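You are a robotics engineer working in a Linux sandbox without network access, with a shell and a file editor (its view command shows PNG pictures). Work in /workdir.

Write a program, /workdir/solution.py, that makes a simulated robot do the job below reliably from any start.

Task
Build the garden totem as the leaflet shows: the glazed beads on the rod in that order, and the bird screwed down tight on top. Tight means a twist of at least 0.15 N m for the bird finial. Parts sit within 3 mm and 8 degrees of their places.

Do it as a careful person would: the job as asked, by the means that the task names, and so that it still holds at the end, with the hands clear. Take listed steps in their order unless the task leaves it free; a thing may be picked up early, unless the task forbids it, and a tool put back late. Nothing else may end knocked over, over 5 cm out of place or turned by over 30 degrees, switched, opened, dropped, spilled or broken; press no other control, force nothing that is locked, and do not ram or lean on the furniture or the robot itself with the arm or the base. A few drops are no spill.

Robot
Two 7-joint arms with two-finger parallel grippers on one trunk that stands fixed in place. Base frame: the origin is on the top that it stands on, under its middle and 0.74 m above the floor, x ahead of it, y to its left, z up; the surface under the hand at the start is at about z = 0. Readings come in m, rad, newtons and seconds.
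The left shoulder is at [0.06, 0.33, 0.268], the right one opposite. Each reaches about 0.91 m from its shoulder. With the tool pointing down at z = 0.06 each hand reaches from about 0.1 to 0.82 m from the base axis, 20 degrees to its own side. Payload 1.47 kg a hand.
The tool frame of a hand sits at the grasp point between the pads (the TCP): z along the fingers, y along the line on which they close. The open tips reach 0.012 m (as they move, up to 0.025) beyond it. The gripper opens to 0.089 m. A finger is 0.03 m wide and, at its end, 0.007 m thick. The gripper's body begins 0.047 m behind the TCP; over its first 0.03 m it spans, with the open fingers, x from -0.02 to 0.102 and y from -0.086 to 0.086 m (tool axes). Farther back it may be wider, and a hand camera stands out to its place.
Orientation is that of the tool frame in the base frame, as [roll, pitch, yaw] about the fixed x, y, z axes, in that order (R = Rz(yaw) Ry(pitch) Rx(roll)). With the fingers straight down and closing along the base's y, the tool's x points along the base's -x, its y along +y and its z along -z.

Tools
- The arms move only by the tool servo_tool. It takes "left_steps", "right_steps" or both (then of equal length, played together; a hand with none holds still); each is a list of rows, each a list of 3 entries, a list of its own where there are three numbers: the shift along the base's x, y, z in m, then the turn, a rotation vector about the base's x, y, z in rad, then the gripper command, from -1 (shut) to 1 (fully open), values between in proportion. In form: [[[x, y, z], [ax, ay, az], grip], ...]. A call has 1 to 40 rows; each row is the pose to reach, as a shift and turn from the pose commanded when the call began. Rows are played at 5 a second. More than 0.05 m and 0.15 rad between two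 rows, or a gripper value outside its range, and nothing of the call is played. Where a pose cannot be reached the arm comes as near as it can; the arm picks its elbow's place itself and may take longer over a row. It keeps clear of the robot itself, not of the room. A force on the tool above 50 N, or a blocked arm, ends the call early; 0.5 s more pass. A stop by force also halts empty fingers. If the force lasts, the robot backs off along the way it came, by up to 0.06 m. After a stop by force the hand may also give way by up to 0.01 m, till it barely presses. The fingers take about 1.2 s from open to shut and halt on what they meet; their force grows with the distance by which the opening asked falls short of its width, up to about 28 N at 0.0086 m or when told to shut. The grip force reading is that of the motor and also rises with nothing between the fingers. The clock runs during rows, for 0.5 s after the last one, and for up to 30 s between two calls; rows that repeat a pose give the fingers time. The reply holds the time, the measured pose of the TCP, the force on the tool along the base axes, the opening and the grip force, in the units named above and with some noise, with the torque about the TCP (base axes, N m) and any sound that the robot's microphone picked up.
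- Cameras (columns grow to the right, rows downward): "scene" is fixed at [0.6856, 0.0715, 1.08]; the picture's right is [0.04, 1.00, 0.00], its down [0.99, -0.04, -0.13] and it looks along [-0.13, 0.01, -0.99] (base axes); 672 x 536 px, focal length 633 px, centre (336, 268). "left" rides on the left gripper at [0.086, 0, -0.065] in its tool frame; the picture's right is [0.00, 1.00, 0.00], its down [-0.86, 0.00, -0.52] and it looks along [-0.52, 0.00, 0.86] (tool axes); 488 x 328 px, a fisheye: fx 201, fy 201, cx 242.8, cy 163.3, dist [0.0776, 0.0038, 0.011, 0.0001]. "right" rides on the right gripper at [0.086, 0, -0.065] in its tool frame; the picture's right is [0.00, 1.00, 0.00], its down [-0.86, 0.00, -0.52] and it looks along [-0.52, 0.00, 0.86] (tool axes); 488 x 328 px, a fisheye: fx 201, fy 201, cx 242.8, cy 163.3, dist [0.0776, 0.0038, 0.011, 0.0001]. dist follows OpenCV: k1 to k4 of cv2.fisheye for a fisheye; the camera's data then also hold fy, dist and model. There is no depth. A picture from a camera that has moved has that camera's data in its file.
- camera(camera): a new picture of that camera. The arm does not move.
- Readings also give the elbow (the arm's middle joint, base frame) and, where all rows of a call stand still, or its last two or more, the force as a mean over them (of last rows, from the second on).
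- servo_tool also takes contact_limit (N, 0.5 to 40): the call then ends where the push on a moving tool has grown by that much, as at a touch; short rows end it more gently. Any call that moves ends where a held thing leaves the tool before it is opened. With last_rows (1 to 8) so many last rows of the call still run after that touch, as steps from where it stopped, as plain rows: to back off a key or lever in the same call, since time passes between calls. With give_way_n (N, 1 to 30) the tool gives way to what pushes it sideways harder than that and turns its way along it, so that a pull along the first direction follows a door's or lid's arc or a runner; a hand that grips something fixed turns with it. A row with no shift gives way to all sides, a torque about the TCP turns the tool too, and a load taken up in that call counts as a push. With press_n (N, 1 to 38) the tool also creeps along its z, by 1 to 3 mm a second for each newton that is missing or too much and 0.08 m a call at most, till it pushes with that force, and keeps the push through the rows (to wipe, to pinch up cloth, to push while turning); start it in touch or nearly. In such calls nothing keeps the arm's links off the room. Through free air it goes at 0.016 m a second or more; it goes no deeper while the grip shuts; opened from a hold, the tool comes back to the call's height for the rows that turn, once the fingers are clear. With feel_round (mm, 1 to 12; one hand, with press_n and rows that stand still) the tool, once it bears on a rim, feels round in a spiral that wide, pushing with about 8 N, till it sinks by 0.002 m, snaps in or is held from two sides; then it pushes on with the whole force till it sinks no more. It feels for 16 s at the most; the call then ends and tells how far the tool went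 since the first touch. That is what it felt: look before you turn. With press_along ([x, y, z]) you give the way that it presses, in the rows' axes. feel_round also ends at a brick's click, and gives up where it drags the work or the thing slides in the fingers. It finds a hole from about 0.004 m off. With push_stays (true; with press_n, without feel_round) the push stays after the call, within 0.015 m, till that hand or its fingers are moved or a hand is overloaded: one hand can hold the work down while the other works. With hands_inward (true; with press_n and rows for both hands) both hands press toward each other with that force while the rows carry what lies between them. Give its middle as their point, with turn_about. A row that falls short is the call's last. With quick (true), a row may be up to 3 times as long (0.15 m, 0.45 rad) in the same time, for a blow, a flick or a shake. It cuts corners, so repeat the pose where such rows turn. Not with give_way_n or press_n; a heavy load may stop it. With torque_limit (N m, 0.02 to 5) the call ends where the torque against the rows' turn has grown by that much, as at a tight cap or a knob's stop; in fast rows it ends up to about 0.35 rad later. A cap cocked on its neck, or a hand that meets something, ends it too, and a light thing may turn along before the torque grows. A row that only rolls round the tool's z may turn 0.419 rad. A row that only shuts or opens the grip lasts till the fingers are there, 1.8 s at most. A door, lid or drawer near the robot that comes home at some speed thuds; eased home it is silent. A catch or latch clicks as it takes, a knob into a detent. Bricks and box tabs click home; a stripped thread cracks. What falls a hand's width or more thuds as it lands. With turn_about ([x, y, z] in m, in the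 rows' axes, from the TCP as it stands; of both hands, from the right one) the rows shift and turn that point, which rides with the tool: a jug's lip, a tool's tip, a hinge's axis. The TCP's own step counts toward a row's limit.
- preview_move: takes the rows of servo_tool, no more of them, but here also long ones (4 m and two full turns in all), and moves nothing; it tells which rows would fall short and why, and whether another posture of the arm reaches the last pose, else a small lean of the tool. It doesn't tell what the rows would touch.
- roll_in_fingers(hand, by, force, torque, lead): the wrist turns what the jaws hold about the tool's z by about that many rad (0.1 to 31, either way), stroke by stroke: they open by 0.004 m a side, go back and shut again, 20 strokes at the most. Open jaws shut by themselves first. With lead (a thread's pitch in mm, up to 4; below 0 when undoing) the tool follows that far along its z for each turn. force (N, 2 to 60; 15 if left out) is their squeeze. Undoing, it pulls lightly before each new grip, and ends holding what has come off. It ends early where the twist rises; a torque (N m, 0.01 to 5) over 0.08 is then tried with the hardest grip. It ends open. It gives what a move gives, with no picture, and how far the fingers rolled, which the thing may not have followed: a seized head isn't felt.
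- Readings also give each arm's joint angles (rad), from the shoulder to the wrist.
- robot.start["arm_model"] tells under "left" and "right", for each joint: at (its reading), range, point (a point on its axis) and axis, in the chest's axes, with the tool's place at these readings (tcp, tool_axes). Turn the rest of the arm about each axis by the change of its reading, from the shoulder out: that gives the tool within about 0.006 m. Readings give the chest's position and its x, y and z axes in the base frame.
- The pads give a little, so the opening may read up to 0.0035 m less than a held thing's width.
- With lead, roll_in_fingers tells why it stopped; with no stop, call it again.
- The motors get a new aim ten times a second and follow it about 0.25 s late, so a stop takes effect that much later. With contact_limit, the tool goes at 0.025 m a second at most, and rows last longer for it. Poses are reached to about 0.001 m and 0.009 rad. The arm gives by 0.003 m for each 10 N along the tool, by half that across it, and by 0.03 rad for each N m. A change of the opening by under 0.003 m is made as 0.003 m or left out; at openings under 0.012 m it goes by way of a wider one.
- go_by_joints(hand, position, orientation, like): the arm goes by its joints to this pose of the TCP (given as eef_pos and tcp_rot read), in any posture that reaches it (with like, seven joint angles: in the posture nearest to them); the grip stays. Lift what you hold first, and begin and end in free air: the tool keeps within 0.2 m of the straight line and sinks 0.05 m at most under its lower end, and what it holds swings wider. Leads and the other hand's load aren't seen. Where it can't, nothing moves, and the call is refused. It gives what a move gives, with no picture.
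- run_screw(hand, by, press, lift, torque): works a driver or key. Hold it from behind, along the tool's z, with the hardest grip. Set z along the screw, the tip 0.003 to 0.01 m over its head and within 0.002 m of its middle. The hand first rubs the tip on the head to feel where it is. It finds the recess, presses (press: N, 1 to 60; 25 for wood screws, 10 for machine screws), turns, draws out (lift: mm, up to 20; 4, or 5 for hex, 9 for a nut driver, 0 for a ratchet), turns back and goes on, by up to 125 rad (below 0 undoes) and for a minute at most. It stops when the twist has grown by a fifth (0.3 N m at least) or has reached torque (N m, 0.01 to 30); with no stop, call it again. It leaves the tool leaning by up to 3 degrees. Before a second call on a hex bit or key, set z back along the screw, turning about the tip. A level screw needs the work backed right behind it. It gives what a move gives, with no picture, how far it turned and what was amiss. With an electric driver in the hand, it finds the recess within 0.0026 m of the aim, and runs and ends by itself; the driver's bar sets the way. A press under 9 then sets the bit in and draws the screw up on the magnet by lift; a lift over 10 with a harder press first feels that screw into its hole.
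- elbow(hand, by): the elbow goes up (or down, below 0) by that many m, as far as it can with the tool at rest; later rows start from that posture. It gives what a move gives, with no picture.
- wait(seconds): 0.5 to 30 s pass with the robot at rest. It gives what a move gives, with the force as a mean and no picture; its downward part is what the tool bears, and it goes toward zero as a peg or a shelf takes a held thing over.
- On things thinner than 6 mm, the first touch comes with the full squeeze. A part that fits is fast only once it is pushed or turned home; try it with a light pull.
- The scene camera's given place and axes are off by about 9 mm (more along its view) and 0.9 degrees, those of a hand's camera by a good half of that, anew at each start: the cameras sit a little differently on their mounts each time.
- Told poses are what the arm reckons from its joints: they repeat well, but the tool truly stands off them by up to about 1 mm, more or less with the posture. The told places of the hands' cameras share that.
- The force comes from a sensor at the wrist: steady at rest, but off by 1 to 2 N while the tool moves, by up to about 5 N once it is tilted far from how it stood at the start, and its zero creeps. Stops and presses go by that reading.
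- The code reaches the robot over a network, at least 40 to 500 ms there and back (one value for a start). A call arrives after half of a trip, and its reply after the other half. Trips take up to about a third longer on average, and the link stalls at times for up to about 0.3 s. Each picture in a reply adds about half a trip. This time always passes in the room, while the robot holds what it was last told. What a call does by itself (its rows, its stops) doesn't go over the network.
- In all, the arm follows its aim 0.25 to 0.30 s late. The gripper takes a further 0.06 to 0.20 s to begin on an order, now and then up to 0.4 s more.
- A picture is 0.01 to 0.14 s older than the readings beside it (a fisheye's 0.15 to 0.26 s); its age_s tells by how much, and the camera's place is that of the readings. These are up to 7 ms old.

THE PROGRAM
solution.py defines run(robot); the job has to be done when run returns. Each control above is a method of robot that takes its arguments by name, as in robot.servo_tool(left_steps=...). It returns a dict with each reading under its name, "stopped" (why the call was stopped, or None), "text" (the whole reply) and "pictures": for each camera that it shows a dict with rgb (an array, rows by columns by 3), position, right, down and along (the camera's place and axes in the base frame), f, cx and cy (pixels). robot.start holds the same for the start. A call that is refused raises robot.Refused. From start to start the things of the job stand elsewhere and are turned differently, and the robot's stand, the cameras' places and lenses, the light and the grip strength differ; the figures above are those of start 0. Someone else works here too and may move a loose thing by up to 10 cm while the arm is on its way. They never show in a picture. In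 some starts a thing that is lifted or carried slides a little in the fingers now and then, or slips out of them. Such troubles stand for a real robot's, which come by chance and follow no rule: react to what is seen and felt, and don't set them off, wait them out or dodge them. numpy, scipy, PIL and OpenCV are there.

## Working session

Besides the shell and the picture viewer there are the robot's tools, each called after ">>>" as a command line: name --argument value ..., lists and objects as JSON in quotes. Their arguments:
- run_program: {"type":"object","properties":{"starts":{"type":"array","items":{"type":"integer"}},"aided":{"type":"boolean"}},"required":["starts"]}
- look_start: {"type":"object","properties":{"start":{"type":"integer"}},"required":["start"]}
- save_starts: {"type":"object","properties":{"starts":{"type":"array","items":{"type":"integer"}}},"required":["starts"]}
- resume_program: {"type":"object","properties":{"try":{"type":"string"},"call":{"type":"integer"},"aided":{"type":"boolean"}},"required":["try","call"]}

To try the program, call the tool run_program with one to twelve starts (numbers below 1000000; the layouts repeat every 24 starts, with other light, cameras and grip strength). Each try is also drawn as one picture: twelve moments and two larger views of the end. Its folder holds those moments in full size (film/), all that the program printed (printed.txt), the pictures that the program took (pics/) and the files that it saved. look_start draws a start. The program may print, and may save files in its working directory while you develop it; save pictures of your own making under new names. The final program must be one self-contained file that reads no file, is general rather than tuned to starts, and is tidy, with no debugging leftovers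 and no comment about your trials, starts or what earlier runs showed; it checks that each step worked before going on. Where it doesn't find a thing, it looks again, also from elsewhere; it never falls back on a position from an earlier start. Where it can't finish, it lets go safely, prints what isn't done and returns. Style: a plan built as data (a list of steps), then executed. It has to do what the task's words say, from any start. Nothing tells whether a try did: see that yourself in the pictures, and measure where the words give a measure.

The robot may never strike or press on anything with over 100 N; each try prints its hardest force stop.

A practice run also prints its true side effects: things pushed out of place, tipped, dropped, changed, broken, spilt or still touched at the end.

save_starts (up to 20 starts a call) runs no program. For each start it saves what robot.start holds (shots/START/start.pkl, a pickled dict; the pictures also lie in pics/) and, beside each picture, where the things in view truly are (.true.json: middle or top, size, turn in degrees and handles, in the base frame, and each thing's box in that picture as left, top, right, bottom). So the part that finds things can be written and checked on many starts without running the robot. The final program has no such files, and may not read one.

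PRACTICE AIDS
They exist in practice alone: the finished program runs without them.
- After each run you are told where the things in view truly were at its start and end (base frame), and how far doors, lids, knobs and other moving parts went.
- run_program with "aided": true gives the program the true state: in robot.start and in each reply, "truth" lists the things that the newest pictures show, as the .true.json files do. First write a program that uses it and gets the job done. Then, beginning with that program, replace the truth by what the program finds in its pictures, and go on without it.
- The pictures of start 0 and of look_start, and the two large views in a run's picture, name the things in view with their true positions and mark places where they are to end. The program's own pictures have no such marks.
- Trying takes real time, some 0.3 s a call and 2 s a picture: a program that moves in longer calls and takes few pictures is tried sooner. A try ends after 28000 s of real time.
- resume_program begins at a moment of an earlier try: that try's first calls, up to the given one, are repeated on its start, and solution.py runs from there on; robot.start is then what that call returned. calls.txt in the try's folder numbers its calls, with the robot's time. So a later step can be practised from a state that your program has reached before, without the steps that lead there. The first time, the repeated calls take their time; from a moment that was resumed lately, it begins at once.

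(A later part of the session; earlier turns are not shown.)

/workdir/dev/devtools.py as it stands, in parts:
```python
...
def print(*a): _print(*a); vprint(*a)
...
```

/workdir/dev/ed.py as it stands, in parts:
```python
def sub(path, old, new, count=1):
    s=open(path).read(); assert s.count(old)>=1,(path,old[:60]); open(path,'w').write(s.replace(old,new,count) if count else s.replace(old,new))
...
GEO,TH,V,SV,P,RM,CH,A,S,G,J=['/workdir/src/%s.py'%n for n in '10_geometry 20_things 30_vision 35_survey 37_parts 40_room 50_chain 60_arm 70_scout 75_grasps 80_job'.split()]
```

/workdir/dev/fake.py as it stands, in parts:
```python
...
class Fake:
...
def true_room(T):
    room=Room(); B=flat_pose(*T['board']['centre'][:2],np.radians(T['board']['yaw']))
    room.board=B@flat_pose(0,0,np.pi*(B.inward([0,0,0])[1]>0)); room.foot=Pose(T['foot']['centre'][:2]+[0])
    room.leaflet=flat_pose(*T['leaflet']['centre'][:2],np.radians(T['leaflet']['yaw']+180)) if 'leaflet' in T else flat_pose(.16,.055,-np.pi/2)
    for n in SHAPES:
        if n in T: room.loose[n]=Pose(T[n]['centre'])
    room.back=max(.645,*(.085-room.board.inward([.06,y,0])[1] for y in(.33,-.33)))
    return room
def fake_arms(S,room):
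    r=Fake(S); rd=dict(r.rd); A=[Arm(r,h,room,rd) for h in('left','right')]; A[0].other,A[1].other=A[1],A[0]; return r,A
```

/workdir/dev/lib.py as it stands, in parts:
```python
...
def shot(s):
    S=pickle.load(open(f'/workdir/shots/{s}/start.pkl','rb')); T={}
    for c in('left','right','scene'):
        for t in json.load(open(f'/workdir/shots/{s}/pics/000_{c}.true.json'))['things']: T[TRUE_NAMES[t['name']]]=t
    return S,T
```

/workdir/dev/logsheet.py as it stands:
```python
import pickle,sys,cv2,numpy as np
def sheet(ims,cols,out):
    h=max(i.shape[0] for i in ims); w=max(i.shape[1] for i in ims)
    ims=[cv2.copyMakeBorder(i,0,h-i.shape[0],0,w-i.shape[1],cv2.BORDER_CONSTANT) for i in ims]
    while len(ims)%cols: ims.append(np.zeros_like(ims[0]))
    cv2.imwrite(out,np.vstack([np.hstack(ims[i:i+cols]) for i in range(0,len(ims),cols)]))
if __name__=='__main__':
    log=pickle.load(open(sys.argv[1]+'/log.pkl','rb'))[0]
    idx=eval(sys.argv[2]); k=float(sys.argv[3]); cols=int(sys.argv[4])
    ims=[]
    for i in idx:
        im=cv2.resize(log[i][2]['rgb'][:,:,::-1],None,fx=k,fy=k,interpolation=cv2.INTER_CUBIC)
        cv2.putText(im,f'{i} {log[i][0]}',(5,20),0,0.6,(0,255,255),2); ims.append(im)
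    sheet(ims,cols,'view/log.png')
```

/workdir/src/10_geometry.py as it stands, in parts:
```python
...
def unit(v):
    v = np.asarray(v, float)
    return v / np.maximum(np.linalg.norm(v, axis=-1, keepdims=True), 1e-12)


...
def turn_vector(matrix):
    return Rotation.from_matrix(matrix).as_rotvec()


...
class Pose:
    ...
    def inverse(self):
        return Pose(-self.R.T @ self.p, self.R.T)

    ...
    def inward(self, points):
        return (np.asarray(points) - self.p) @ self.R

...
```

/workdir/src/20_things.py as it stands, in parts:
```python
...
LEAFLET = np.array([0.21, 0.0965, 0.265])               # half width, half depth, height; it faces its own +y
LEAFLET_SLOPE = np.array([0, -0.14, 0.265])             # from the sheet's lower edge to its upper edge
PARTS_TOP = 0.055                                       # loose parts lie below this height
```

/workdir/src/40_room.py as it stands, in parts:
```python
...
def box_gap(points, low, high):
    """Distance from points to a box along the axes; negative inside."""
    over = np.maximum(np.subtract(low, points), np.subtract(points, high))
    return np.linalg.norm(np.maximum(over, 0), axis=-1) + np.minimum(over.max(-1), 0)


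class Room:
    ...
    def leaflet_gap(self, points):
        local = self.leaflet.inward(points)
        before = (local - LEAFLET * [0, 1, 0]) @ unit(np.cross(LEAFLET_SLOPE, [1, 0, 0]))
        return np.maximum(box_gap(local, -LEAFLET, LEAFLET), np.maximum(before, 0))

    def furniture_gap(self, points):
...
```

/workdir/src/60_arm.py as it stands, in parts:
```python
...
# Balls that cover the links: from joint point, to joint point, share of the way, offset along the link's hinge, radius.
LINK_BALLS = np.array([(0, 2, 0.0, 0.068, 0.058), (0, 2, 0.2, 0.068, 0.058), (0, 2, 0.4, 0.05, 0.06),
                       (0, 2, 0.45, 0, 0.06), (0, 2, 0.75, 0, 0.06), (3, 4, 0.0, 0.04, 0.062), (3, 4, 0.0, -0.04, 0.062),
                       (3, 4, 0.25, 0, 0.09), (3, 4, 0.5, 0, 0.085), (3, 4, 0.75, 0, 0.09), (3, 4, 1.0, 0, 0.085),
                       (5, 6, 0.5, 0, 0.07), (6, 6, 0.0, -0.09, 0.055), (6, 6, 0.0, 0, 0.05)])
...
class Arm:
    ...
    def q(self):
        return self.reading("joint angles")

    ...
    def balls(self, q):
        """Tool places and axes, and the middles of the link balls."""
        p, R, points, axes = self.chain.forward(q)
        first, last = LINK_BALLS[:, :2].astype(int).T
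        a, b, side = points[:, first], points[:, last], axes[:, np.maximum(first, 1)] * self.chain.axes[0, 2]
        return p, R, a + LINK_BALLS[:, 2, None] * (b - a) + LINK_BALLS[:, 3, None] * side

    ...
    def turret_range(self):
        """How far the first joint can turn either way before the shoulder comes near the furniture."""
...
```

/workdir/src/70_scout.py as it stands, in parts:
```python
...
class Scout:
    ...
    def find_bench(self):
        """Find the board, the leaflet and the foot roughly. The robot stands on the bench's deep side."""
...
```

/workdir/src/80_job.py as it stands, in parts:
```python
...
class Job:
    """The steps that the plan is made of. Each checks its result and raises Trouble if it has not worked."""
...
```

```bash
cd /workdir && cat > dev/t_lean.py <<'EOF'
import sys; exec(open('dev/lib.py').read()); exec(open('dev/fake.py').read())
log,T,calls,S=pickle.load(open(f'/workdir/runs/{sys.argv[1]}/log.pkl','rb'))
room=true_room(log[5][4]); r,A=fake_arms(S,room); room.leaflet_doubt=0
print('back',room.back,'shoulders',[room.board.inward(a.chain.shoulder) for a in A], log[5][4]['leaflet'])
prev={h:np.array(S[h+'_joint angles']) for h in('left','right')}
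for n,name,k,rep in calls[:8]:
    if name=='camera': continue
    h=k.get('hand') or ('left' if 'left_steps' in k else 'right'); a=A[h=='right']; q=np.array(rep[h+'_joint angles'])
    qs=np.linspace(prev[h],q,7); prev[h]=q
    if n==int(sys.argv[2]):
        print(rep['text'])
        p,R,b=a.balls(qs)
        for qq,bb in zip(qs,b):
            print(qq); print('  back',((room.board.inward(bb)[:,1]+0.645-LINK_BALLS[:,4])*1e3).round(0)); print('  leaf',((room.leaflet_gap(bb)-LINK_BALLS[:,4])*1e3).round(0)); print('  ball0',room.board.inward(bb[0]), bb[0])
EOF
OMP_NUM_THREADS=1 python dev/t_lean.py 025_start141 4; grep -l "leant\|lean" runs/0*/calls.txt runs/0*/log.txt 2>/dev/null | head -20
```

```text
back 0.645 shoulders [array([-0.24, -0.4 ,  0.27]), array([ 0.42, -0.39,  0.27])] {'name': 'garden totem leaflet', 'centre': [0.195, -0.009, 0.133], 'size': [0.42, 0.193, 0.265], 'yaw': 90.0, 'tilt': 0, 'foot_top_z': [0.0, 0.265]}
t: 9.9
left_eef_pos: [0.3558, 0.6564, 0.4146]
left_tcp_rot: [-2.774, -0.086, -2.772]
left_contact_force: [-0.6, -0.6, 0.1]
left_ft_torque: [0.09, -0.08, 0.04]
left_finger_gap: 0.0888
left_grip_force: 0.1
left_joint angles: [-1.637, 0.204, 0.773, 1.311, 0.152, 1.929, 2.705]
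left_elbow: [0.0899, 0.4291, 0.5469]
right_eef_pos: [0.3428, -0.6126, 0.3799]
right_tcp_rot: [-3.14, 0.002, 0.161]
right_contact_force: [-0.1, -0.2, -0.2]
right_ft_torque: [0.04, 0.0, 0.0]
right_finger_gap: 0.0888
right_grip_force: 0.0
right_joint angles: [1.201, 0.457, -2.264, 1.85, 0.346, 1.597, -1.267]
right_elbow: [0.1339, -0.252, 0.5462]
the left upper arm leant on something, up to 13 N
chest position: [0.0, -0.0, 0.2682]
chest axes: [[1.0, 0.0002, 0.0], [-0.0002, 1.0, 0.0], [0.0, 0.0, 1.0]]
[-0.07 -0.13 -0.13  1.98 -0.02  1.29  2.95]
  back [197. 189. 178. 173. 161. 208. 192. 258. 349. 430. 521. 573. 626. 631.]
  leaf [ 12.  38.  91. 133. 204. 255. 287. 244. 253. 255. 286. 306. 374. 337.]
  ball0 [-0.17 -0.39  0.27] [0.06 0.26 0.27]
[-0.33 -0.08  0.02  1.87  0.01  1.4   2.91]
  back [214. 210. 198. 180. 174. 229. 204. 272. 361. 439. 528. 577. 630. 631.]
  leaf [  9.  33.  87. 130. 200. 253. 286. 252. 271. 284. 325. 324. 389. 344.]
  ball0 [-0.18 -0.37  0.27] [0.08 0.27 0.27]
[-0.59 -0.02  0.17  1.76  0.04  1.51  2.87]
  back [230. 229. 216. 188. 186. 247. 215. 283. 368. 443. 528. 574. 626. 624.]
  leaf [ 15.  37.  89. 130. 200. 255. 288. 263. 292. 316. 365. 364. 430. 376.]
  ball0 [-0.18 -0.36  0.27] [0.1  0.27 0.27]
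[-0.85  0.04  0.32  1.64  0.07  1.61  2.83]
  back [243. 245. 230. 193. 195. 260. 220. 287. 367. 437. 517. 561. 612. 609.]
  leaf [ 26.  48.  96. 132. 203. 260. 292. 279. 318. 352. 408. 405. 471. 415.]
  ball0 [-0.2  -0.34  0.27] [0.11 0.29 0.27]
[-1.11  0.09  0.47  1.53  0.1   1.72  2.79]
  back [253. 255. 240. 195. 199. 266. 218. 282. 356. 420. 494. 535. 584. 582.]
  leaf [ 41.  63. 107. 137. 208. 268. 299. 297. 348. 391. 453. 448. 515. 455.]
  ball0 [-0.21 -0.33  0.27] [0.12 0.3  0.27]
[-1.38  0.15  0.62  1.42  0.12  1.82  2.75]
  back [259. 260. 242. 194. 196. 262. 207. 267. 332. 388. 453. 495. 540. 543.]
  leaf [ 58.  81. 121. 142. 215. 278. 307. 318. 379. 433. 500. 493. 560. 497.]
  ball0 [-0.23 -0.33  0.27] [0.13 0.32 0.27]
[-1.64  0.2   0.77  1.31  0.15  1.93  2.71]
  back [260. 259. 238. 188. 187. 249. 188. 240. 295. 340. 395. 439. 478. 488.]
  leaf [ 76.  99. 136. 148. 222. 290. 315. 338. 410. 473. 547. 538. 605. 538.]
  ball0 [-0.24 -0.33  0.27] [0.13 0.33 0.27]
runs/007_start1/log.txt
runs/011_start13/log.txt
runs/011_start20/log.txt
runs/021_start3/log.txt
runs/024_start40/log.txt
runs/024_start82/log.txt
runs/024_start96/log.txt
runs/025_start141/log.txt
```

View /workdir/runs/025_start141/pics/008_scene.png

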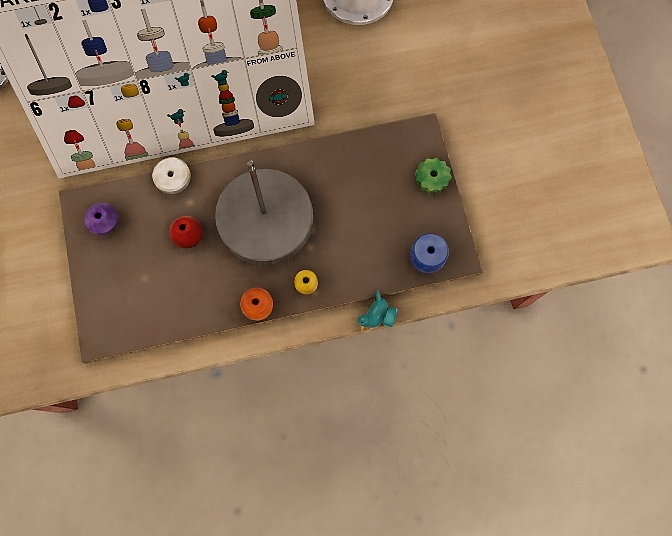

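```bash
cd /workdir && grep -n "lean" runs/02[1-9]*/log.txt | cut -c1-260; python - <<'EOF'
import pickle
log,T,calls,S=pickle.load(open('/workdir/runs/025_start141/log.pkl','rb'))
for i in (0,1,2,3,4,5,len(log)-1): print(i,log[i][4].get('leaflet'))
print(S['arm_model']['left'])
EOF
python -c "
import cv2,numpy as np
a=cv2.imread('/workdir/runs/027_start141/pics/000_scene.png');b=cv2.imread('/workdir/runs/025_start141/pics/008_scene.png');c=cv2.imread('/workdir/runs/025_start141/pics/000_scene.png')
cv2.imwrite('/workdir/view/cmp.png',np.hstack([c[:260,:420],b[:260,:420]]).repeat(2,0).repeat(2,1)[:, :1680])"
```

```text
runs/021_start3/log.txt:15:   [11] go_by r t=686.4 p=[0.5224, 0.0435, 0.1999] F=[-0.4, 0.3, -0.4] T=[0.02, -0.04, -0.07] gap=0.04 g=0.0 [ 0.5   0.18  0.05  2.22  2.07  0.64 -2.52] dq=0.01 the right wrist leant on something, up to 20 N
runs/021_start3/log.txt:18:   [13] go_by r t=687.9 p=[0.5256, 0.0526, 0.1785] F=[-0.3, 0.3, -0.7] T=[0.05, -0.05, -0.04] gap=0.04 g=0.0 [ 0.6   0.25 -0.05  2.16  1.98  0.66 -2.42] dq=0.01 the right wrist leant on something, up to 23 N
runs/024_start40/log.txt:544:   [414] servo l t=874.1 p=[0.4362, -0.0069, 0.3169] F=[-0.6, -0.2, -0.6] T=[0.06, -0.07, 0.01] gap=0.0884 g=0.1   left hand out of reach, approached as far as the arm can: row 17 (row 17: joint 7 at its end (1 is at the shoulder);
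runs/024_start82/log.txt:515:   [392] servo r t=766.2 p=[0.4352, 0.09, 0.3112] F=[0.5, 0.6, 0.2] T=[-0.09, 0.08, 0.0] gap=0.0886 g=0.1   right hand out of reach, approached as far as the arm can: row 14 (row 14: joint 7 at its end (1 is at the shoulder); short
runs/024_start96/log.txt:532:   [397] servo r t=734.5 p=[0.4348, 0.0396, 0.3294] F=[-0.8, -1.0, 0.2] T=[0.14, -0.12, 0.0] gap=0.0889 g=0.0   right hand out of reach, approached as far as the arm can: row 19 (row 19: joint 7 at its end (1 is at the shoulder); s
runs/025_start141/log.txt:8:   [4] go_by l t=9.9 p=[0.3558, 0.6564, 0.4146] F=[-0.6, -0.6, 0.1] T=[0.09, -0.08, 0.04] gap=0.0888 g=0.1 [-1.64  0.2   0.77  1.31  0.15  1.93  2.7 ] dq=0.10 the left upper arm leant on something, up to 13 N
0 {'name': 'garden totem leaflet', 'centre': [0.181, 0.033, 0.133], 'size': [0.42, 0.193, 0.265], 'yaw': 91.0, 'tilt': 0, 'foot_top_z': [0.0, 0.265]}
1 {'name': 'garden totem leaflet', 'centre': [0.181, 0.033, 0.133], 'size': [0.42, 0.193, 0.265], 'yaw': 91.0, 'tilt': 0, 'foot_top_z': [0.0, 0.265]}
2 {'name': 'garden totem leaflet', 'centre': [0.181, 0.033, 0.133], 'size': [0.42, 0.193, 0.265], 'yaw': 91.0, 'tilt': 0, 'foot_top_z': [0.0, 0.265]}
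3 {'name': 'garden totem leaflet', 'centre': [0.181, 0.033, 0.133], 'size': [0.42, 0.193, 0.265], 'yaw': 91.0, 'tilt': 0, 'foot_top_z': [0.0, 0.265]}
4 {'name': 'garden totem leaflet', 'centre': [0.195, -0.009, 0.133], 'size': [0.42, 0.193, 0.265], 'yaw': 90.0, 'tilt': 0, 'foot_top_z': [0.0, 0.265]}
5 {'name': 'garden totem leaflet', 'centre': [0.195, -0.009, 0.133], 'size': [0.42, 0.193, 0.265], 'yaw': 90.0, 'tilt': 0, 'foot_top_z': [0.0, 0.265]}
57 {'name': 'garden totem leaflet', 'centre': [0.195, -0.009, 0.133], 'size': [0.42, 0.193, 0.265], 'yaw': 90.0, 'tilt': 0, 'foot_top_z': [0.0, 0.265]}
{'at': [-0.06807, -0.12933, -0.13195, 2.00521, -0.0178, 1.26484, 2.94786], 'range': [[-3.05433, 3.05433], [-2.02458, 2.05949], [-3.05433, 3.05433], [-0.05236, 3.15905], [-3.05433, 3.05433], [-1.65806, 3.10669], [-3.05433, 3.05433]], 'point': [[0.06, 0.33, 0.0], [0.06, 0.33, 0.0], [0.0223, 0.3274, 0.2906], [0.0733, 0.3378, 0.2973], [0.4164, 0.4065, 0.268], [0.4164, 0.4065, 0.268], [0.491, 0.4211, 0.171]], 'axis': [[0.0, 0.0, -1.0], [-0.0681, 0.9977, 0.0], [0.1287, 0.0088, -0.9916], [-0.1976, 0.9801, -0.017], [-0.9357, -0.1835, 0.3013], [-0.1924, 0.9813, 0.0], [0.0, 0.0, 1.0]], 'slides': [False, False, False, False, False, False, False], 'tcp': [0.491, 0.4211, 0.0212], 'tool_axes': [[-1.0, 0.0001, 0.0], [0.0001, 1.0, 0.0], [0.0, 0.0, -1.0]]}
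```

View /workdir/view/cmp.png

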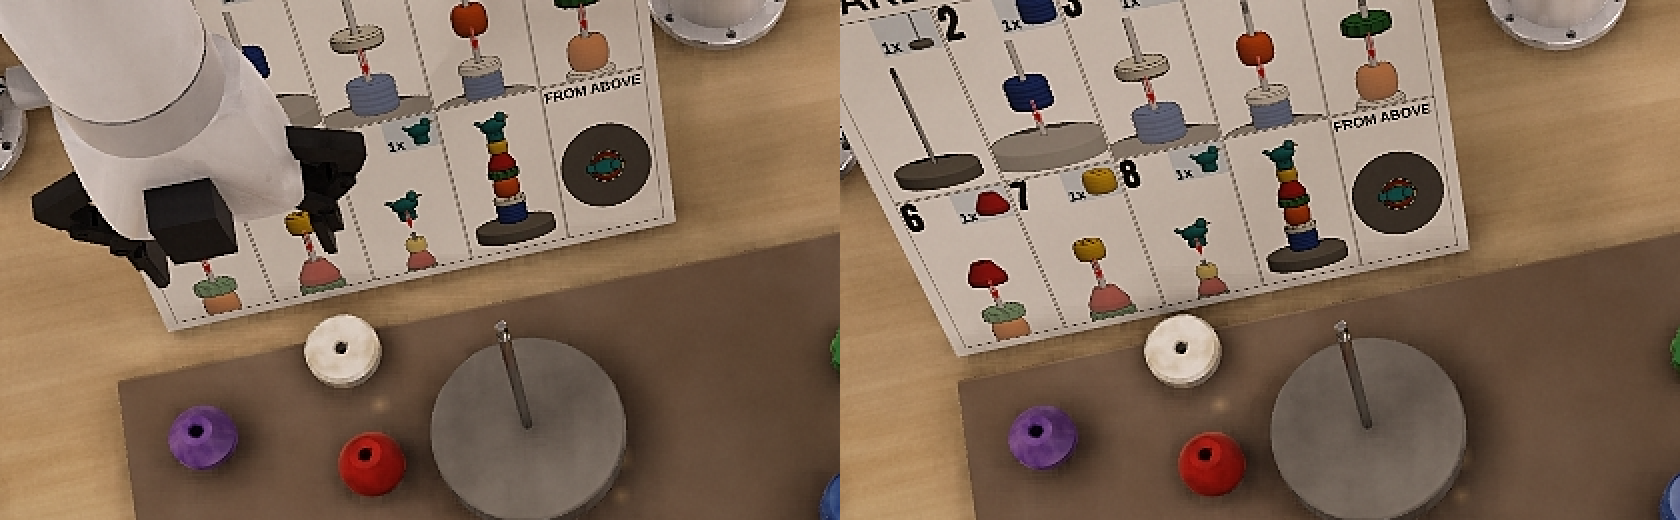

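```bash
cd /workdir && cat > dev/t_sh.py <<'EOF'
import sys; exec(open('dev/lib.py').read()); exec(open('dev/fake.py').read())
def one(tag,S,T):
    if 'leaflet' not in T: print(tag,'no leaflet'); return
    true=true_room(T); r,A=fake_arms(S,true); true.leaflet_doubt=0
    r2=Fake(S); job=Job(r2)
    try: job.scout.find_bench()
    except Exception as e: print(tag,'ERR',e); return
    d=true.leaflet.inverse()@job.room.leaflet
    out=f'{tag} est err {d.p[:2]*1e3} {np.degrees(turn_vector(d.R)[2]):.1f}'
    for a,b in zip(A,job.arms):
        turns=np.linspace(-3,3,121); q=np.tile(a.q,(121,1)); q[:,0]=turns
        g=true.leaflet_gap(a.balls(q)[2][:,0])-LINK_BALLS[0,4]
        g0=true.leaflet_gap(a.balls(a.q[None])[2][:,0])[0]-LINK_BALLS[0,4]
        lo,hi=b.turret_range(); inside=(turns>=lo)&(turns<=hi)
        if g.min()<0.04: out+=f' | {a.name} J1 {a.q[0]:.2f} g0 {g0*1e3:.0f} min {g.min()*1e3:.0f} at {turns[g.argmin()]:.2f} range {lo:.2f}..{hi:.2f} min in range {g[inside].min(initial=1)*1e3:.0f}'
    print(out)
for s in range(40): one(s,*shot(s))
for f in sorted(glob.glob('runs/02[56]*/log.pkl')):
    log,T,calls,S=pickle.load(open(f,'rb')); TT={}
    for k in range(3): TT.update(log[k][4])
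    if 'pictures' not in S: S['pictures']={log[k][1]:log[k][2] for k in range(3)} if 0 else None
    if S['pictures'] is None: print([type(x) for x in log[0]]); break
    one(f.split('/')[1],S,TT)
EOF
OMP_NUM_THREADS=1 python dev/t_sh.py
```

```text
0 no leaflet
1 est err [24.54 -4.56] 0.0 | left J1 1.04 g0 92 min 31 at -0.20 range -3.00..3.00 min in range 31 | right J1 1.15 g0 30 min -39 at -0.05 range 1.15..3.00 min in range 33Traceback (most recent call last):
  File "/workdir/dev/t_sh.py", line 17, in <module>
    for s in range(40): one(s,*shot(s))
                               ~~~~^^^
  File "<string>", line 17, in shot
FileNotFoundError: [Errno 2] No such file or directory: '/workdir/shots/2/start.pkl'
```

```bash
cd /workdir && cat dev/devtools.py | head -60; cat dev/replay.py
```

```text
import pickle, time
TRUE_NAMES={'ribbed drum bead':'drum','disc bead':'disc','ball bead':'ball','fluted bead':'fluted','cone bead':'cone','barrel bead':'barrel','lozenge bead':'lozenge','bird finial':'bird','totem foot':'foot','totem ware board':'board','garden totem leaflet':'leaflet'}
_LOG=open('log.txt','w'); _print=print
def vprint(*a): _print(*a,file=_LOG,flush=True)
def print(*a): _print(*a); vprint(*a)
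np.set_printoptions(precision=4,suppress=True,linewidth=170)
class Spy:
    "wraps the robot, logs everything"
    def __init__(s,robot,verbose=True):
        s.r=robot; s.start=robot.start; s.Refused=robot.Refused; s.log=[]; s.truth={}; s.last=dict(robot.start); s.tag=''; s.n=0; s.verbose=verbose; s.calls=[]
        s.note(robot.start)
    def note(s,rep):
        s.fresh=bool(rep.get('truth'))
        for t in rep.get('truth') or []: s.truth[TRUE_NAMES.get(t['name'],t['name'])]=t
        s.last.update({k:v for k,v in rep.items() if k not in('pictures','truth','arm_model')})
        for c,p in rep.get('pictures',{}).items():
            s.log.append((s.tag,c,p,{k:v for k,v in s.last.items() if k not in('pictures','truth','arm_model')},dict(s.truth)))
            if s.verbose: vprint(f'   [{s.n}] pic {len(s.log)-1} {c} {s.tag}')
    def __getattr__(s,name):
        f=getattr(s.r,name)
        def g(**k):
            s.n+=1
            try: rep=f(**k)
            except s.r.Refused as e:
                vprint(f'## [{s.n}] {name} REFUSED {e}',k.get('like') and np.round(k['like'],2)); s.n-=1; raise
            s.note(rep)
            h=k.get('hand') or ('left' if 'left_steps' in k else 'right' if 'right_steps' in k else None)
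            s.calls.append((s.n,name,k,{a:b for a,b in rep.items() if a not in('pictures','truth')}))
            if h and s.verbose and h+'_eef_pos' in rep:
                extra=[l for l in rep['text'].split('\n') if not l.startswith(('t:','left_','right_','chest','left joints','right joints'))]
                vprint(f"   [{s.n}] {name[:5]} {h[0]} t={rep['t']} p={rep[h+'_eef_pos']} F={rep[h+'_contact_force']} T={rep[h+'_ft_torque']} gap={rep[h+'_finger_gap']} g={rep[h+'_grip_force']}",
                      np.round(rep[h+'_joint angles'],2) if name=='go_by_joints' else '', ('dq=%.2f'%np.abs(np.array(rep[h+'_joint angles'])-k['like']).max()) if 'like' in k else '', ' | '.join(extra))
            return rep
        return g
    def save(s):
        for e in s.log: e[2]['rgb']=np.asarray(e[2]['rgb'])
        pickle.dump((s.log,s.truth,s.calls,{k:v for k,v in s.start.items() if k!='pictures'}),open('log.pkl','wb'))
def true_room(T,room=None):
    room=room or Room()
    Z=lambda d:turn([0,0,np.radians(d)])
    room.board=Pose(T['board']['centre'][:2]+[0],Z(T['board']['yaw']))
    room.foot=Pose(T['foot']['centre'][:2]+[0])
    room.leaflet=Pose(T['leaflet']['centre'][:2]+[0],Z(T['leaflet']['yaw']+180))
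    for n in SHAPES:
        if n in T: room.loose[n]=Pose(T[n]['centre'])
    return room
def dev_arms(spy,room):
    rd=dict(spy.start); A={h:Arm(spy,h,room,rd) for h in('left','right')}
    A['left'].other=A['right']; A['right'].other=A['left']; return A
def replay(run):
    "room and calibrated cameras from a run's logged pictures"
    log,T,calls,S=pickle.load(open(f'/workdir/runs/{run}/log.pkl','rb'))
    S=dict(S,pictures={e[1]:e[2] for e in log[:3]}); room=Room(); r,A=fake_arms(S,room); sc=Scout(r,room,A); sc.find_bench()
    cams={a.name:a.camera for a in A}; cams['scene']=sc.scene; cal=[]
    for a in A:
        vs=[View(e[2],a.camera) for e in log if e[0]=='cal' and e[1]==a.name]; it=iter(vs); sc.look=lambda *k:next(it); sc.calibrate(a); cal+=vs
    del sc.look
    return log,room,cams,cal,sc
```

```bash
cd /workdir && cat > dev/t_sh.py <<'EOF'
import sys; exec(open('dev/lib.py').read()); exec(open('dev/fake.py').read())
from multiprocessing import Pool
def cases():
    for s in range(40):
        if s!=2: yield (s,*shot(s))
    for f in sorted(glob.glob('runs/02[3-9]*/log.pkl')+glob.glob('runs/0[3-9]*/log.pkl')):
        log,T,calls,S=pickle.load(open(f,'rb')); TT={}
        if len(log)<3 or 'arm_model' not in S: continue
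        for k in range(3): TT.update(log[k][4])
        yield f.split('/')[1],dict(S,pictures={e[1]:e[2] for e in log[:3]}),TT
def one(c):
    tag,S,T=c
    if 'leaflet' not in T: return f'{tag} no leaflet'
    true=true_room(T); r,A=fake_arms(S,true); true.leaflet_doubt=0
    r2=Fake(S); job=Job(r2)
    try: job.scout.find_bench()
    except Exception as e: return f'{tag} ERR {e}'
    d=true.leaflet.inverse()@job.room.leaflet
    out=f'{tag} err {d.p[:2]*1e3} {np.degrees(turn_vector(d.R)[2]):.1f}'
    for a,b in zip(A,job.arms):
        turns=np.linspace(-3,3,121); q=np.tile(a.q,(121,1)); q[:,0]=turns
        g=true.leaflet_gap(a.balls(q)[2][:,0])-LINK_BALLS[0,4]
        g0=true.leaflet_gap(a.balls(a.q[None])[2][:,0])[0]-LINK_BALLS[0,4]
        lo,hi=b.turret_range(); inside=(turns>=lo)&(turns<=hi)
        if g.min()<0.02: out+=f' | {a.name} J1 {a.q[0]:.2f} g0 {g0*1e3:.0f} min {g.min()*1e3:.0f} at {turns[g.argmin()]:.2f} range {lo:.2f}..{hi:.2f} in range {g[inside].min(initial=1)*1e3:.0f}'
    return out
if __name__=='__main__':
    with Pool(os.cpu_count()) as p:
        for o in p.imap(one,cases()): print(o)
EOF
nproc; OMP_NUM_THREADS=1 python dev/t_sh.py
```

```text
2
0 no leaflet
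1 err [24.54 -4.56] 0.0 | right J1 1.15 g0 30 min -39 at -0.05 range 1.15..3.00 in range 33
3 err [-3.6  -7.97] -0.7
4 err [-4.99  1.62] 0.8 | right J1 0.96 g0 16 min -49 at -0.10 range 1.00..3.00 in range 18
5 err [ 21.53 -19.33] -0.2 | left J1 0.85 g0 50 min 7 at -0.10 range 0.64..3.00 in range 37 | right J1 1.20 g0 65 min -15 at -0.25 range 1.20..3.00 in range 68
6 err [-10.45  -2.49] -0.8 | left J1 0.65 g0 36 min -5 at -0.25 range 0.69..3.00 in range 39 | right J1 1.12 g0 56 min -3 at -0.05 range 0.90..3.00 in range 42
7 err [-13.23  -9.41] 0.2 | left J1 -0.08 g0 -10 min -14 at -0.30 range -0.08..3.00 in range -9 | right J1 0.53 g0 39 min 10 at -0.20 range 0.54..3.00 in range 40
8 err [ 2.49 -9.42] -0.3
9 err [-13.22   5.66] -0.0
10 err [7.57 5.77] 0.0 | left J1 1.45 g0 58 min -27 at -0.05 range 1.10..3.00 in range 40 | right J1 1.16 g0 83 min 17 at -0.15 range 0.64..3.00 in range 49
11 err [-8.11 -4.5 ] -1.4 | left J1 1.27 g0 74 min -18 at -0.40 range 0.90..3.00 in range 51 | right J1 0.80 g0 56 min 16 at -0.10 range 0.59..3.00 in range 43
12 err [-6.33 -2.51] -0.6
13 err [-3.   5.6] 0.5
14 err [10.09  9.23] 1.5
15 err [7.79 1.48] -0.3
16 err [13.31  0.02] 0.5 | left J1 1.06 g0 73 min -5 at -0.35 range 0.59..3.00 in range 42 | right J1 1.42 g0 94 min 5 at -0.25 range 0.85..3.00 in range 57
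17 err [ 2.47 -1.6 ] -1.6 | left J1 0.64 g0 9 min -35 at -0.15 range 0.64..3.00 in range 9
18 err [13.31 -3.41] -0.1 | left J1 1.03 g0 21 min -45 at -0.10 range 1.05..3.00 in range 25
19 err [-5.57 -2.29] 0.3
20 err [ 2.63 -5.83] 2.0
21 err [-10.86   3.24] -0.6 | left J1 1.22 g0 49 min -35 at -0.25 range 1.26..3.00 in range 53
22 err [ 5.71 -2.99] -0.1 | left J1 1.16 g0 54 min -19 at -0.15 range 1.05..3.00 in range 50 | right J1 0.77 g0 41 min 9 at -0.05 range 0.79..3.00 in range 44
23 err [-7.98  3.59] -0.2 | right J1 1.04 g0 40 min -30 at -0.20 range 1.05..3.00 in range 44
24 err [15.79  5.64] 0.2 | left J1 1.34 g0 42 min -39 at -0.05 range 1.15..3.00 in range 34
25 err [-4.77 11.78] 0.5 | right J1 0.96 g0 19 min -38 at -0.05 range 1.00..3.00 in range 21
26 err [-7.73  0.18] 0.6
27 err [20.02 -3.45] 0.7
28 err [ 14.05 -21.23] 1.4 | right J1 0.97 g0 17 min -48 at -0.10 range 1.00..3.00 in range 18
29 err [21.14  9.62] 0.5 | left J1 0.70 g0 40 min 7 at -0.10 range 0.43..3.00 in range 25 | right J1 1.40 g0 76 min -15 at -0.25 range 0.95..3.00 in range 49
30 err [-3.01 -5.25] -0.4 | left J1 0.63 g0 35 min -4 at -0.25 range 0.64..3.00 in range 37 | right J1 1.03 g0 50 min -4 at -0.05 range 1.00..3.00 in range 47
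31 err [5.24 1.74] -0.7 | left J1 -0.13 g0 -11 min -14 at -0.30 range -0.08..3.00 in range -9 | right J1 0.84 g0 60 min 11 at -0.20 range 0.69..3.00 in range 50
32 err [-22.16 -21.98] -0.3
33 err [ 3.01 -2.88] -0.9
34 err [-4.75  0.04] 1.4 | left J1 1.12 g0 38 min -27 at -0.05 range 1.15..3.00 in range 43 | right J1 0.61 g0 46 min 17 at -0.15 range 0.54..3.00 in range 43
35 err [-6.63 -2.45] 0.9 | left J1 1.18 g0 68 min -18 at -0.40 range 0.95..3.00 in range 55 | right J1 0.80 g0 56 min 16 at -0.10 range 0.59..3.00 in range 43
36 err [-8.84 -5.03] -0.5
37 err [ 1.28 -1.95] -0.2
38 err [0.   1.25] 0.1
39 err [ 0.09 -3.14] -0.1
024_start103 err [-9.92 -2.79] 0.1 | left J1 0.68 g0 36 min -14 at -0.30 range 0.69..3.00 in range 37 | right J1 0.28 g0 24 min 10 at -0.20 range 0.33..3.00 in range 28
024_start37 err [-1.53 -1.74] -1.4
024_start40 err [0.92 2.37] 0.7 | left J1 1.06 g0 72 min -5 at -0.35 range 0.69..3.00 in range 49 | right J1 1.44 g0 95 min 5 at -0.25 range 0.69..3.00 in range 47
024_start62 err [2.62 2.93] 2.2
024_start82 no leaflet
024_start96 err [-10.64 -23.09] -1.6 | left J1 1.64 g0 59 min -39 at -0.05 range 1.67..3.00 in range 62
025_start122 err [-15.26   5.53] 0.7
025_start124 err [-2.62  8.45] 0.4 | right J1 1.01 g0 19 min -49 at -0.10 range 1.05..3.00 in range 24
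025_start126 err [-10.38  -6.76] 0.3 | left J1 1.27 g0 78 min -4 at -0.25 range 1.00..3.00 in range 60 | right J1 1.08 g0 53 min -4 at -0.05 range 0.90..3.00 in range 41
025_start129 err [ 2.77 -3.82] 1.0
025_start131 err [-15.57  -1.13] 0.8 | left J1 1.33 g0 77 min -18 at -0.40 range 1.00..3.00 in range 58 | right J1 0.78 g0 55 min 16 at -0.10 range 0.43..3.00 in range 34
025_start132 err [-7.38 -5.09] -0.6
025_start135 err [-8.36  8.26] 1.6
025_start137 err [-6.06  3.65] 0.3 | left J1 0.41 g0 -7 min -35 at -0.15 range 0.43..3.00 in range -4
025_start138 err [-3.1   4.74] 1.2 | left J1 0.92 g0 14 min -45 at -0.10 range 0.95..3.00 in range 16
025_start139 err [-11.51   2.38] 1.6
025_start141 err [ 16.76 -10.76] 1.7 | left J1 -0.07 g0 -31 min -35 at -0.25 range -3.00..3.00 in range -35
025_start142 err [  5.32 -16.03] 2.8 | left J1 0.94 g0 40 min -19 at -0.15 range 0.95..3.00 in range 41 | right J1 0.50 g0 25 min 9 at -0.05 range 0.54..3.00 in range 28multiprocessing.pool.RemoteTraceback: 
"""
Traceback (most recent call last):
  File "/workdir/dev/t_sh.py", line 14, in one
    true=true_room(T); r,A=fake_arms(S,true); true.leaflet_doubt=0
  File "<string>", line 16, in true_room
KeyError: 'board'
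"""

The above exception was the direct cause of the following exception:

Traceback (most recent call last):
  File "/workdir/dev/t_sh.py", line 29, in <module>
    for o in p.imap(one,cases()): print(o)
             ~~~~~~^^^^^^^^^^^^^
KeyError: 'board'
```

```bash
cd /workdir && cat dev/ed.py && python - <<'EOF'
exec(open('dev/ed.py').read())
sub(RM,'''        local = self.leaflet.inward(points)
        before = (local - LEAFLET * [0, 1, 0]) @ unit(np.cross(LEAFLET_SLOPE, [1, 0, 0]))
        return np.maximum(box_gap(local, -LEAFLET, LEAFLET), np.maximum(before, 0))
''','''        """Distance to the leaflet, which stands like a tent."""
        local = self.leaflet.inward(points) - LEAFLET * [0, 1, 0] - LEAFLET_SLOPE
        off_roof, off_end = (local @ LEAFLET_ROOF.T).max(-1), np.abs(local[..., 0]) - LEAFLET[0]
        return np.hypot(np.maximum(off_roof, 0), np.maximum(off_end, 0))
''')
sub(TH,'''LEAFLET_SLOPE = np.array([0, -0.14, 0.265])             # from the sheet's lower edge to its upper edge
''','''LEAFLET_SLOPE = np.array([0, -0.14, 0.265])             # from the sheet's lower edge to its upper edge
LEAFLET_ROOF = np.array([(0, np.cos(a), np.sin(a)) for a in np.linspace(0.486, 2.944, 12)])     # normals, front to back
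''')
sub(A,"[(0, 2, 0.0, 0.068, 0.058), (0, 2, 0.2, 0.068, 0.058),","[(0, 2, 0.0, 0.068, 0.068), (0, 2, 0.2, 0.068, 0.06),")
EOF
sed -i "s/    if 'leaflet' not in T: return/    if 'leaflet' not in T or 'board' not in T: return/" dev/t_sh.py; OMP_NUM_THREADS=1 python dev/t_sh.py | grep "|"
```

```text
def sub(path, old, new, count=1):
    s=open(path).read(); assert s.count(old)>=1,(path,old[:60]); open(path,'w').write(s.replace(old,new,count) if count else s.replace(old,new))
def between(path,a,b,new):
    s=open(path).read(); i=s.index(a); j=s.index(b,i) if b else len(s); open(path,'w').write(s[:i]+new+s[j:])
GEO,TH,V,SV,P,RM,CH,A,S,G,J=['/workdir/src/%s.py'%n for n in '10_geometry 20_things 30_vision 35_survey 37_parts 40_room 50_chain 60_arm 70_scout 75_grasps 80_job'.split()]
1 err [24.54 -4.56] 0.0 | right J1 1.15 g0 61 min -35 at -0.60 range 1.15..3.00 in range 64
4 err [-4.99  1.62] 0.8 | right J1 0.96 g0 53 min -39 at -0.70 range 0.74..3.00 in range 41
5 err [ 21.53 -19.33] -0.2 | left J1 0.85 g0 75 min 10 at -0.45 range 0.38..3.00 in range 45 | right J1 1.20 g0 96 min -0 at -0.60 range 0.79..3.00 in range 73
6 err [-10.45  -2.49] -0.8 | left J1 0.65 g0 69 min 9 at -0.60 range 0.38..3.00 in range 52 | right J1 1.12 g0 81 min -3 at -0.45 range 0.59..3.00 in range 47
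7 err [-13.23  -9.41] 0.2 | left J1 -0.08 g0 22 min 2 at -0.70 range -0.08..3.00 in range 24 | right J1 0.53 g0 67 min 19 at -0.55 range 0.18..3.00 in range 45
10 err [7.57 5.77] 0.0 | left J1 1.45 g0 84 min -23 at -0.55 range 0.64..3.00 in range 39
11 err [-8.11 -4.5 ] -1.4 | left J1 1.27 g0 107 min 2 at -0.70 range 0.28..3.00 in range 49 | right J1 0.80 g0 80 min 19 at -0.45 range 0.28..3.00 in range 47
16 err [13.31  0.02] 0.5 | left J1 1.06 g0 106 min 14 at -0.70 range 0.08..3.00 in range 44 | right J1 1.42 g0 119 min 14 at -0.55 range 0.33..3.00 in range 53
17 err [ 2.47 -1.6 ] -1.6 | left J1 0.64 g0 45 min -24 at -0.65 range 0.59..3.00 in range 43
18 err [13.31 -3.41] -0.1 | left J1 1.03 g0 57 min -35 at -0.65 range 0.85..3.00 in range 47
21 err [-10.86   3.24] -0.6 | left J1 1.22 g0 82 min -21 at -0.70 range 0.59..3.00 in range 47
22 err [ 5.71 -2.99] -0.1 | left J1 1.16 g0 86 min -7 at -0.60 range 0.54..3.00 in range 48 | right J1 0.77 g0 64 min 8 at -0.40 range 0.59..3.00 in range 53
23 err [-7.98  3.59] -0.2 | left J1 0.92 g0 83 min 20 at -0.35 range 0.43..3.00 in range 52 | right J1 1.04 g0 75 min -16 at -0.65 range 0.54..3.00 in range 44
24 err [15.79  5.64] 0.2 | left J1 1.34 g0 73 min -32 at -0.60 range 0.69..3.00 in range 38
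25 err [-4.77 11.78] 0.5 | right J1 0.96 g0 51 min -35 at -0.60 range 0.69..3.00 in range 36
28 err [ 14.05 -21.23] 1.4 | right J1 0.97 g0 53 min -39 at -0.65 range 1.00..3.00 in range 55
29 err [21.14  9.62] 0.5 | left J1 0.70 g0 65 min 10 at -0.45 range 0.08..3.00 in range 27 | right J1 1.40 g0 107 min -0 at -0.60 range 0.33..3.00 in range 44
30 err [-3.01 -5.25] -0.4 | left J1 0.63 g0 68 min 10 at -0.60 range 0.38..3.00 in range 53 | right J1 1.03 g0 74 min -4 at -0.45 range 0.69..3.00 in range 53
31 err [5.24 1.74] -0.7 | left J1 -0.13 g0 19 min 2 at -0.70 range -0.08..3.00 in range 24 | right J1 0.84 g0 88 min 19 at -0.55 range 0.28..3.00 in range 52
34 err [-4.75  0.04] 1.4 | left J1 1.12 g0 68 min -23 at -0.55 range 0.90..3.00 in range 55
35 err [-6.63 -2.45] 0.9 | left J1 1.18 g0 103 min 2 at -0.75 range 0.38..3.00 in range 56 | right J1 0.80 g0 80 min 19 at -0.45 range 0.23..3.00 in range 44
024_start103 err [-9.92 -2.79] 0.1 | left J1 0.68 g0 71 min 2 at -0.70 range 0.43..3.00 in range 56 | right J1 0.28 g0 51 min 19 at -0.55 range 0.18..3.00 in range 45
024_start40 err [0.92 2.37] 0.7 | left J1 1.06 g0 106 min 14 at -0.70 range 0.13..3.00 in range 48 | right J1 1.44 g0 120 min 14 at -0.55 range 0.23..3.00 in range 47
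024_start96 err [-10.64 -23.09] -1.6 | left J1 1.64 g0 85 min -32 at -0.60 range 1.20..3.00 in range 69
025_start124 err [-2.62  8.45] 0.4 | right J1 1.01 g0 55 min -39 at -0.70 range 0.69..3.00 in range 38
025_start126 err [-10.38  -6.76] 0.3 | left J1 1.27 g0 108 min 10 at -0.60 range 0.49..3.00 in range 60 | right J1 1.08 g0 78 min -4 at -0.45 range 0.59..3.00 in range 46
025_start131 err [-15.57  -1.13] 0.8 | left J1 1.33 g0 110 min 2 at -0.70 range 0.38..3.00 in range 56 | right J1 0.78 g0 79 min 19 at -0.45 range 0.08..3.00 in range 36
025_start137 err [-6.06  3.65] 0.3 | left J1 0.41 g0 30 min -24 at -0.65 range 0.43..3.00 in range 33
025_start138 err [-3.1   4.74] 1.2 | left J1 0.92 g0 51 min -35 at -0.65 range 0.85..3.00 in range 47
025_start141 err [ 16.76 -10.76] 1.7 | left J1 -0.07 g0 3 min -21 at -0.70 range -0.03..3.00 in range 8
025_start142 err [  5.32 -16.03] 2.8 | left J1 0.94 g0 73 min -7 at -0.60 range 0.85..3.00 in range 68 | right J1 0.50 g0 46 min 8 at -0.40 range 0.54..3.00 in range 50
026_start145 err [-9.14 -0.7 ] 1.0 | right J1 0.99 g0 52 min -35 at -0.60 range 0.79..3.00 in range 42
026_start149 err [-2.47  1.65] -0.1 | left J1 0.70 g0 65 min 10 at -0.45 range 0.43..3.00 in range 49 | right J1 1.46 g0 109 min -0 at -0.60 range 0.38..3.00 in range 47
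026_start151 err [ 8.06 -7.77] -1.1 | left J1 1.07 g0 95 min 2 at -0.70 range 0.33..3.00 in range 49 | right J1 0.78 g0 83 min 19 at -0.55 range 0.43..3.00 in range 62
026_start154 err [26.79  1.98] 0.3 | left J1 1.53 g0 88 min -23 at -0.55 range 0.54..3.00 in range 32
026_start160 err [ 4.77 -0.89] 1.2 | left J1 1.07 g0 107 min 14 at -0.70 range 0.18..3.00 in range 51 | right J1 1.45 g0 121 min 14 at -0.55 range 0.28..3.00 in range 50
026_start167 err [-4.12  8.23] 1.8 | left J1 0.65 g0 65 min 20 at -0.35 range 0.38..3.00 in range 49 | right J1 0.92 g0 68 min -16 at -0.65 range 0.38..3.00 in range 35
```

```bash
cd /workdir && python - <<'EOF'
import cv2,numpy as np,glob
fs=sorted(glob.glob('runs/025_start141/pics/*_right.png'))[:8]+sorted(glob.glob('runs/025_start141/pics/*_left.png'))[:8]
ims=[cv2.imread(f) for f in fs]
cv2.imwrite('view/cmp.png',np.vstack([np.hstack(ims[i:i+4]) for i in range(0,16,4)]))
EOF
```

```text
(no output)
```

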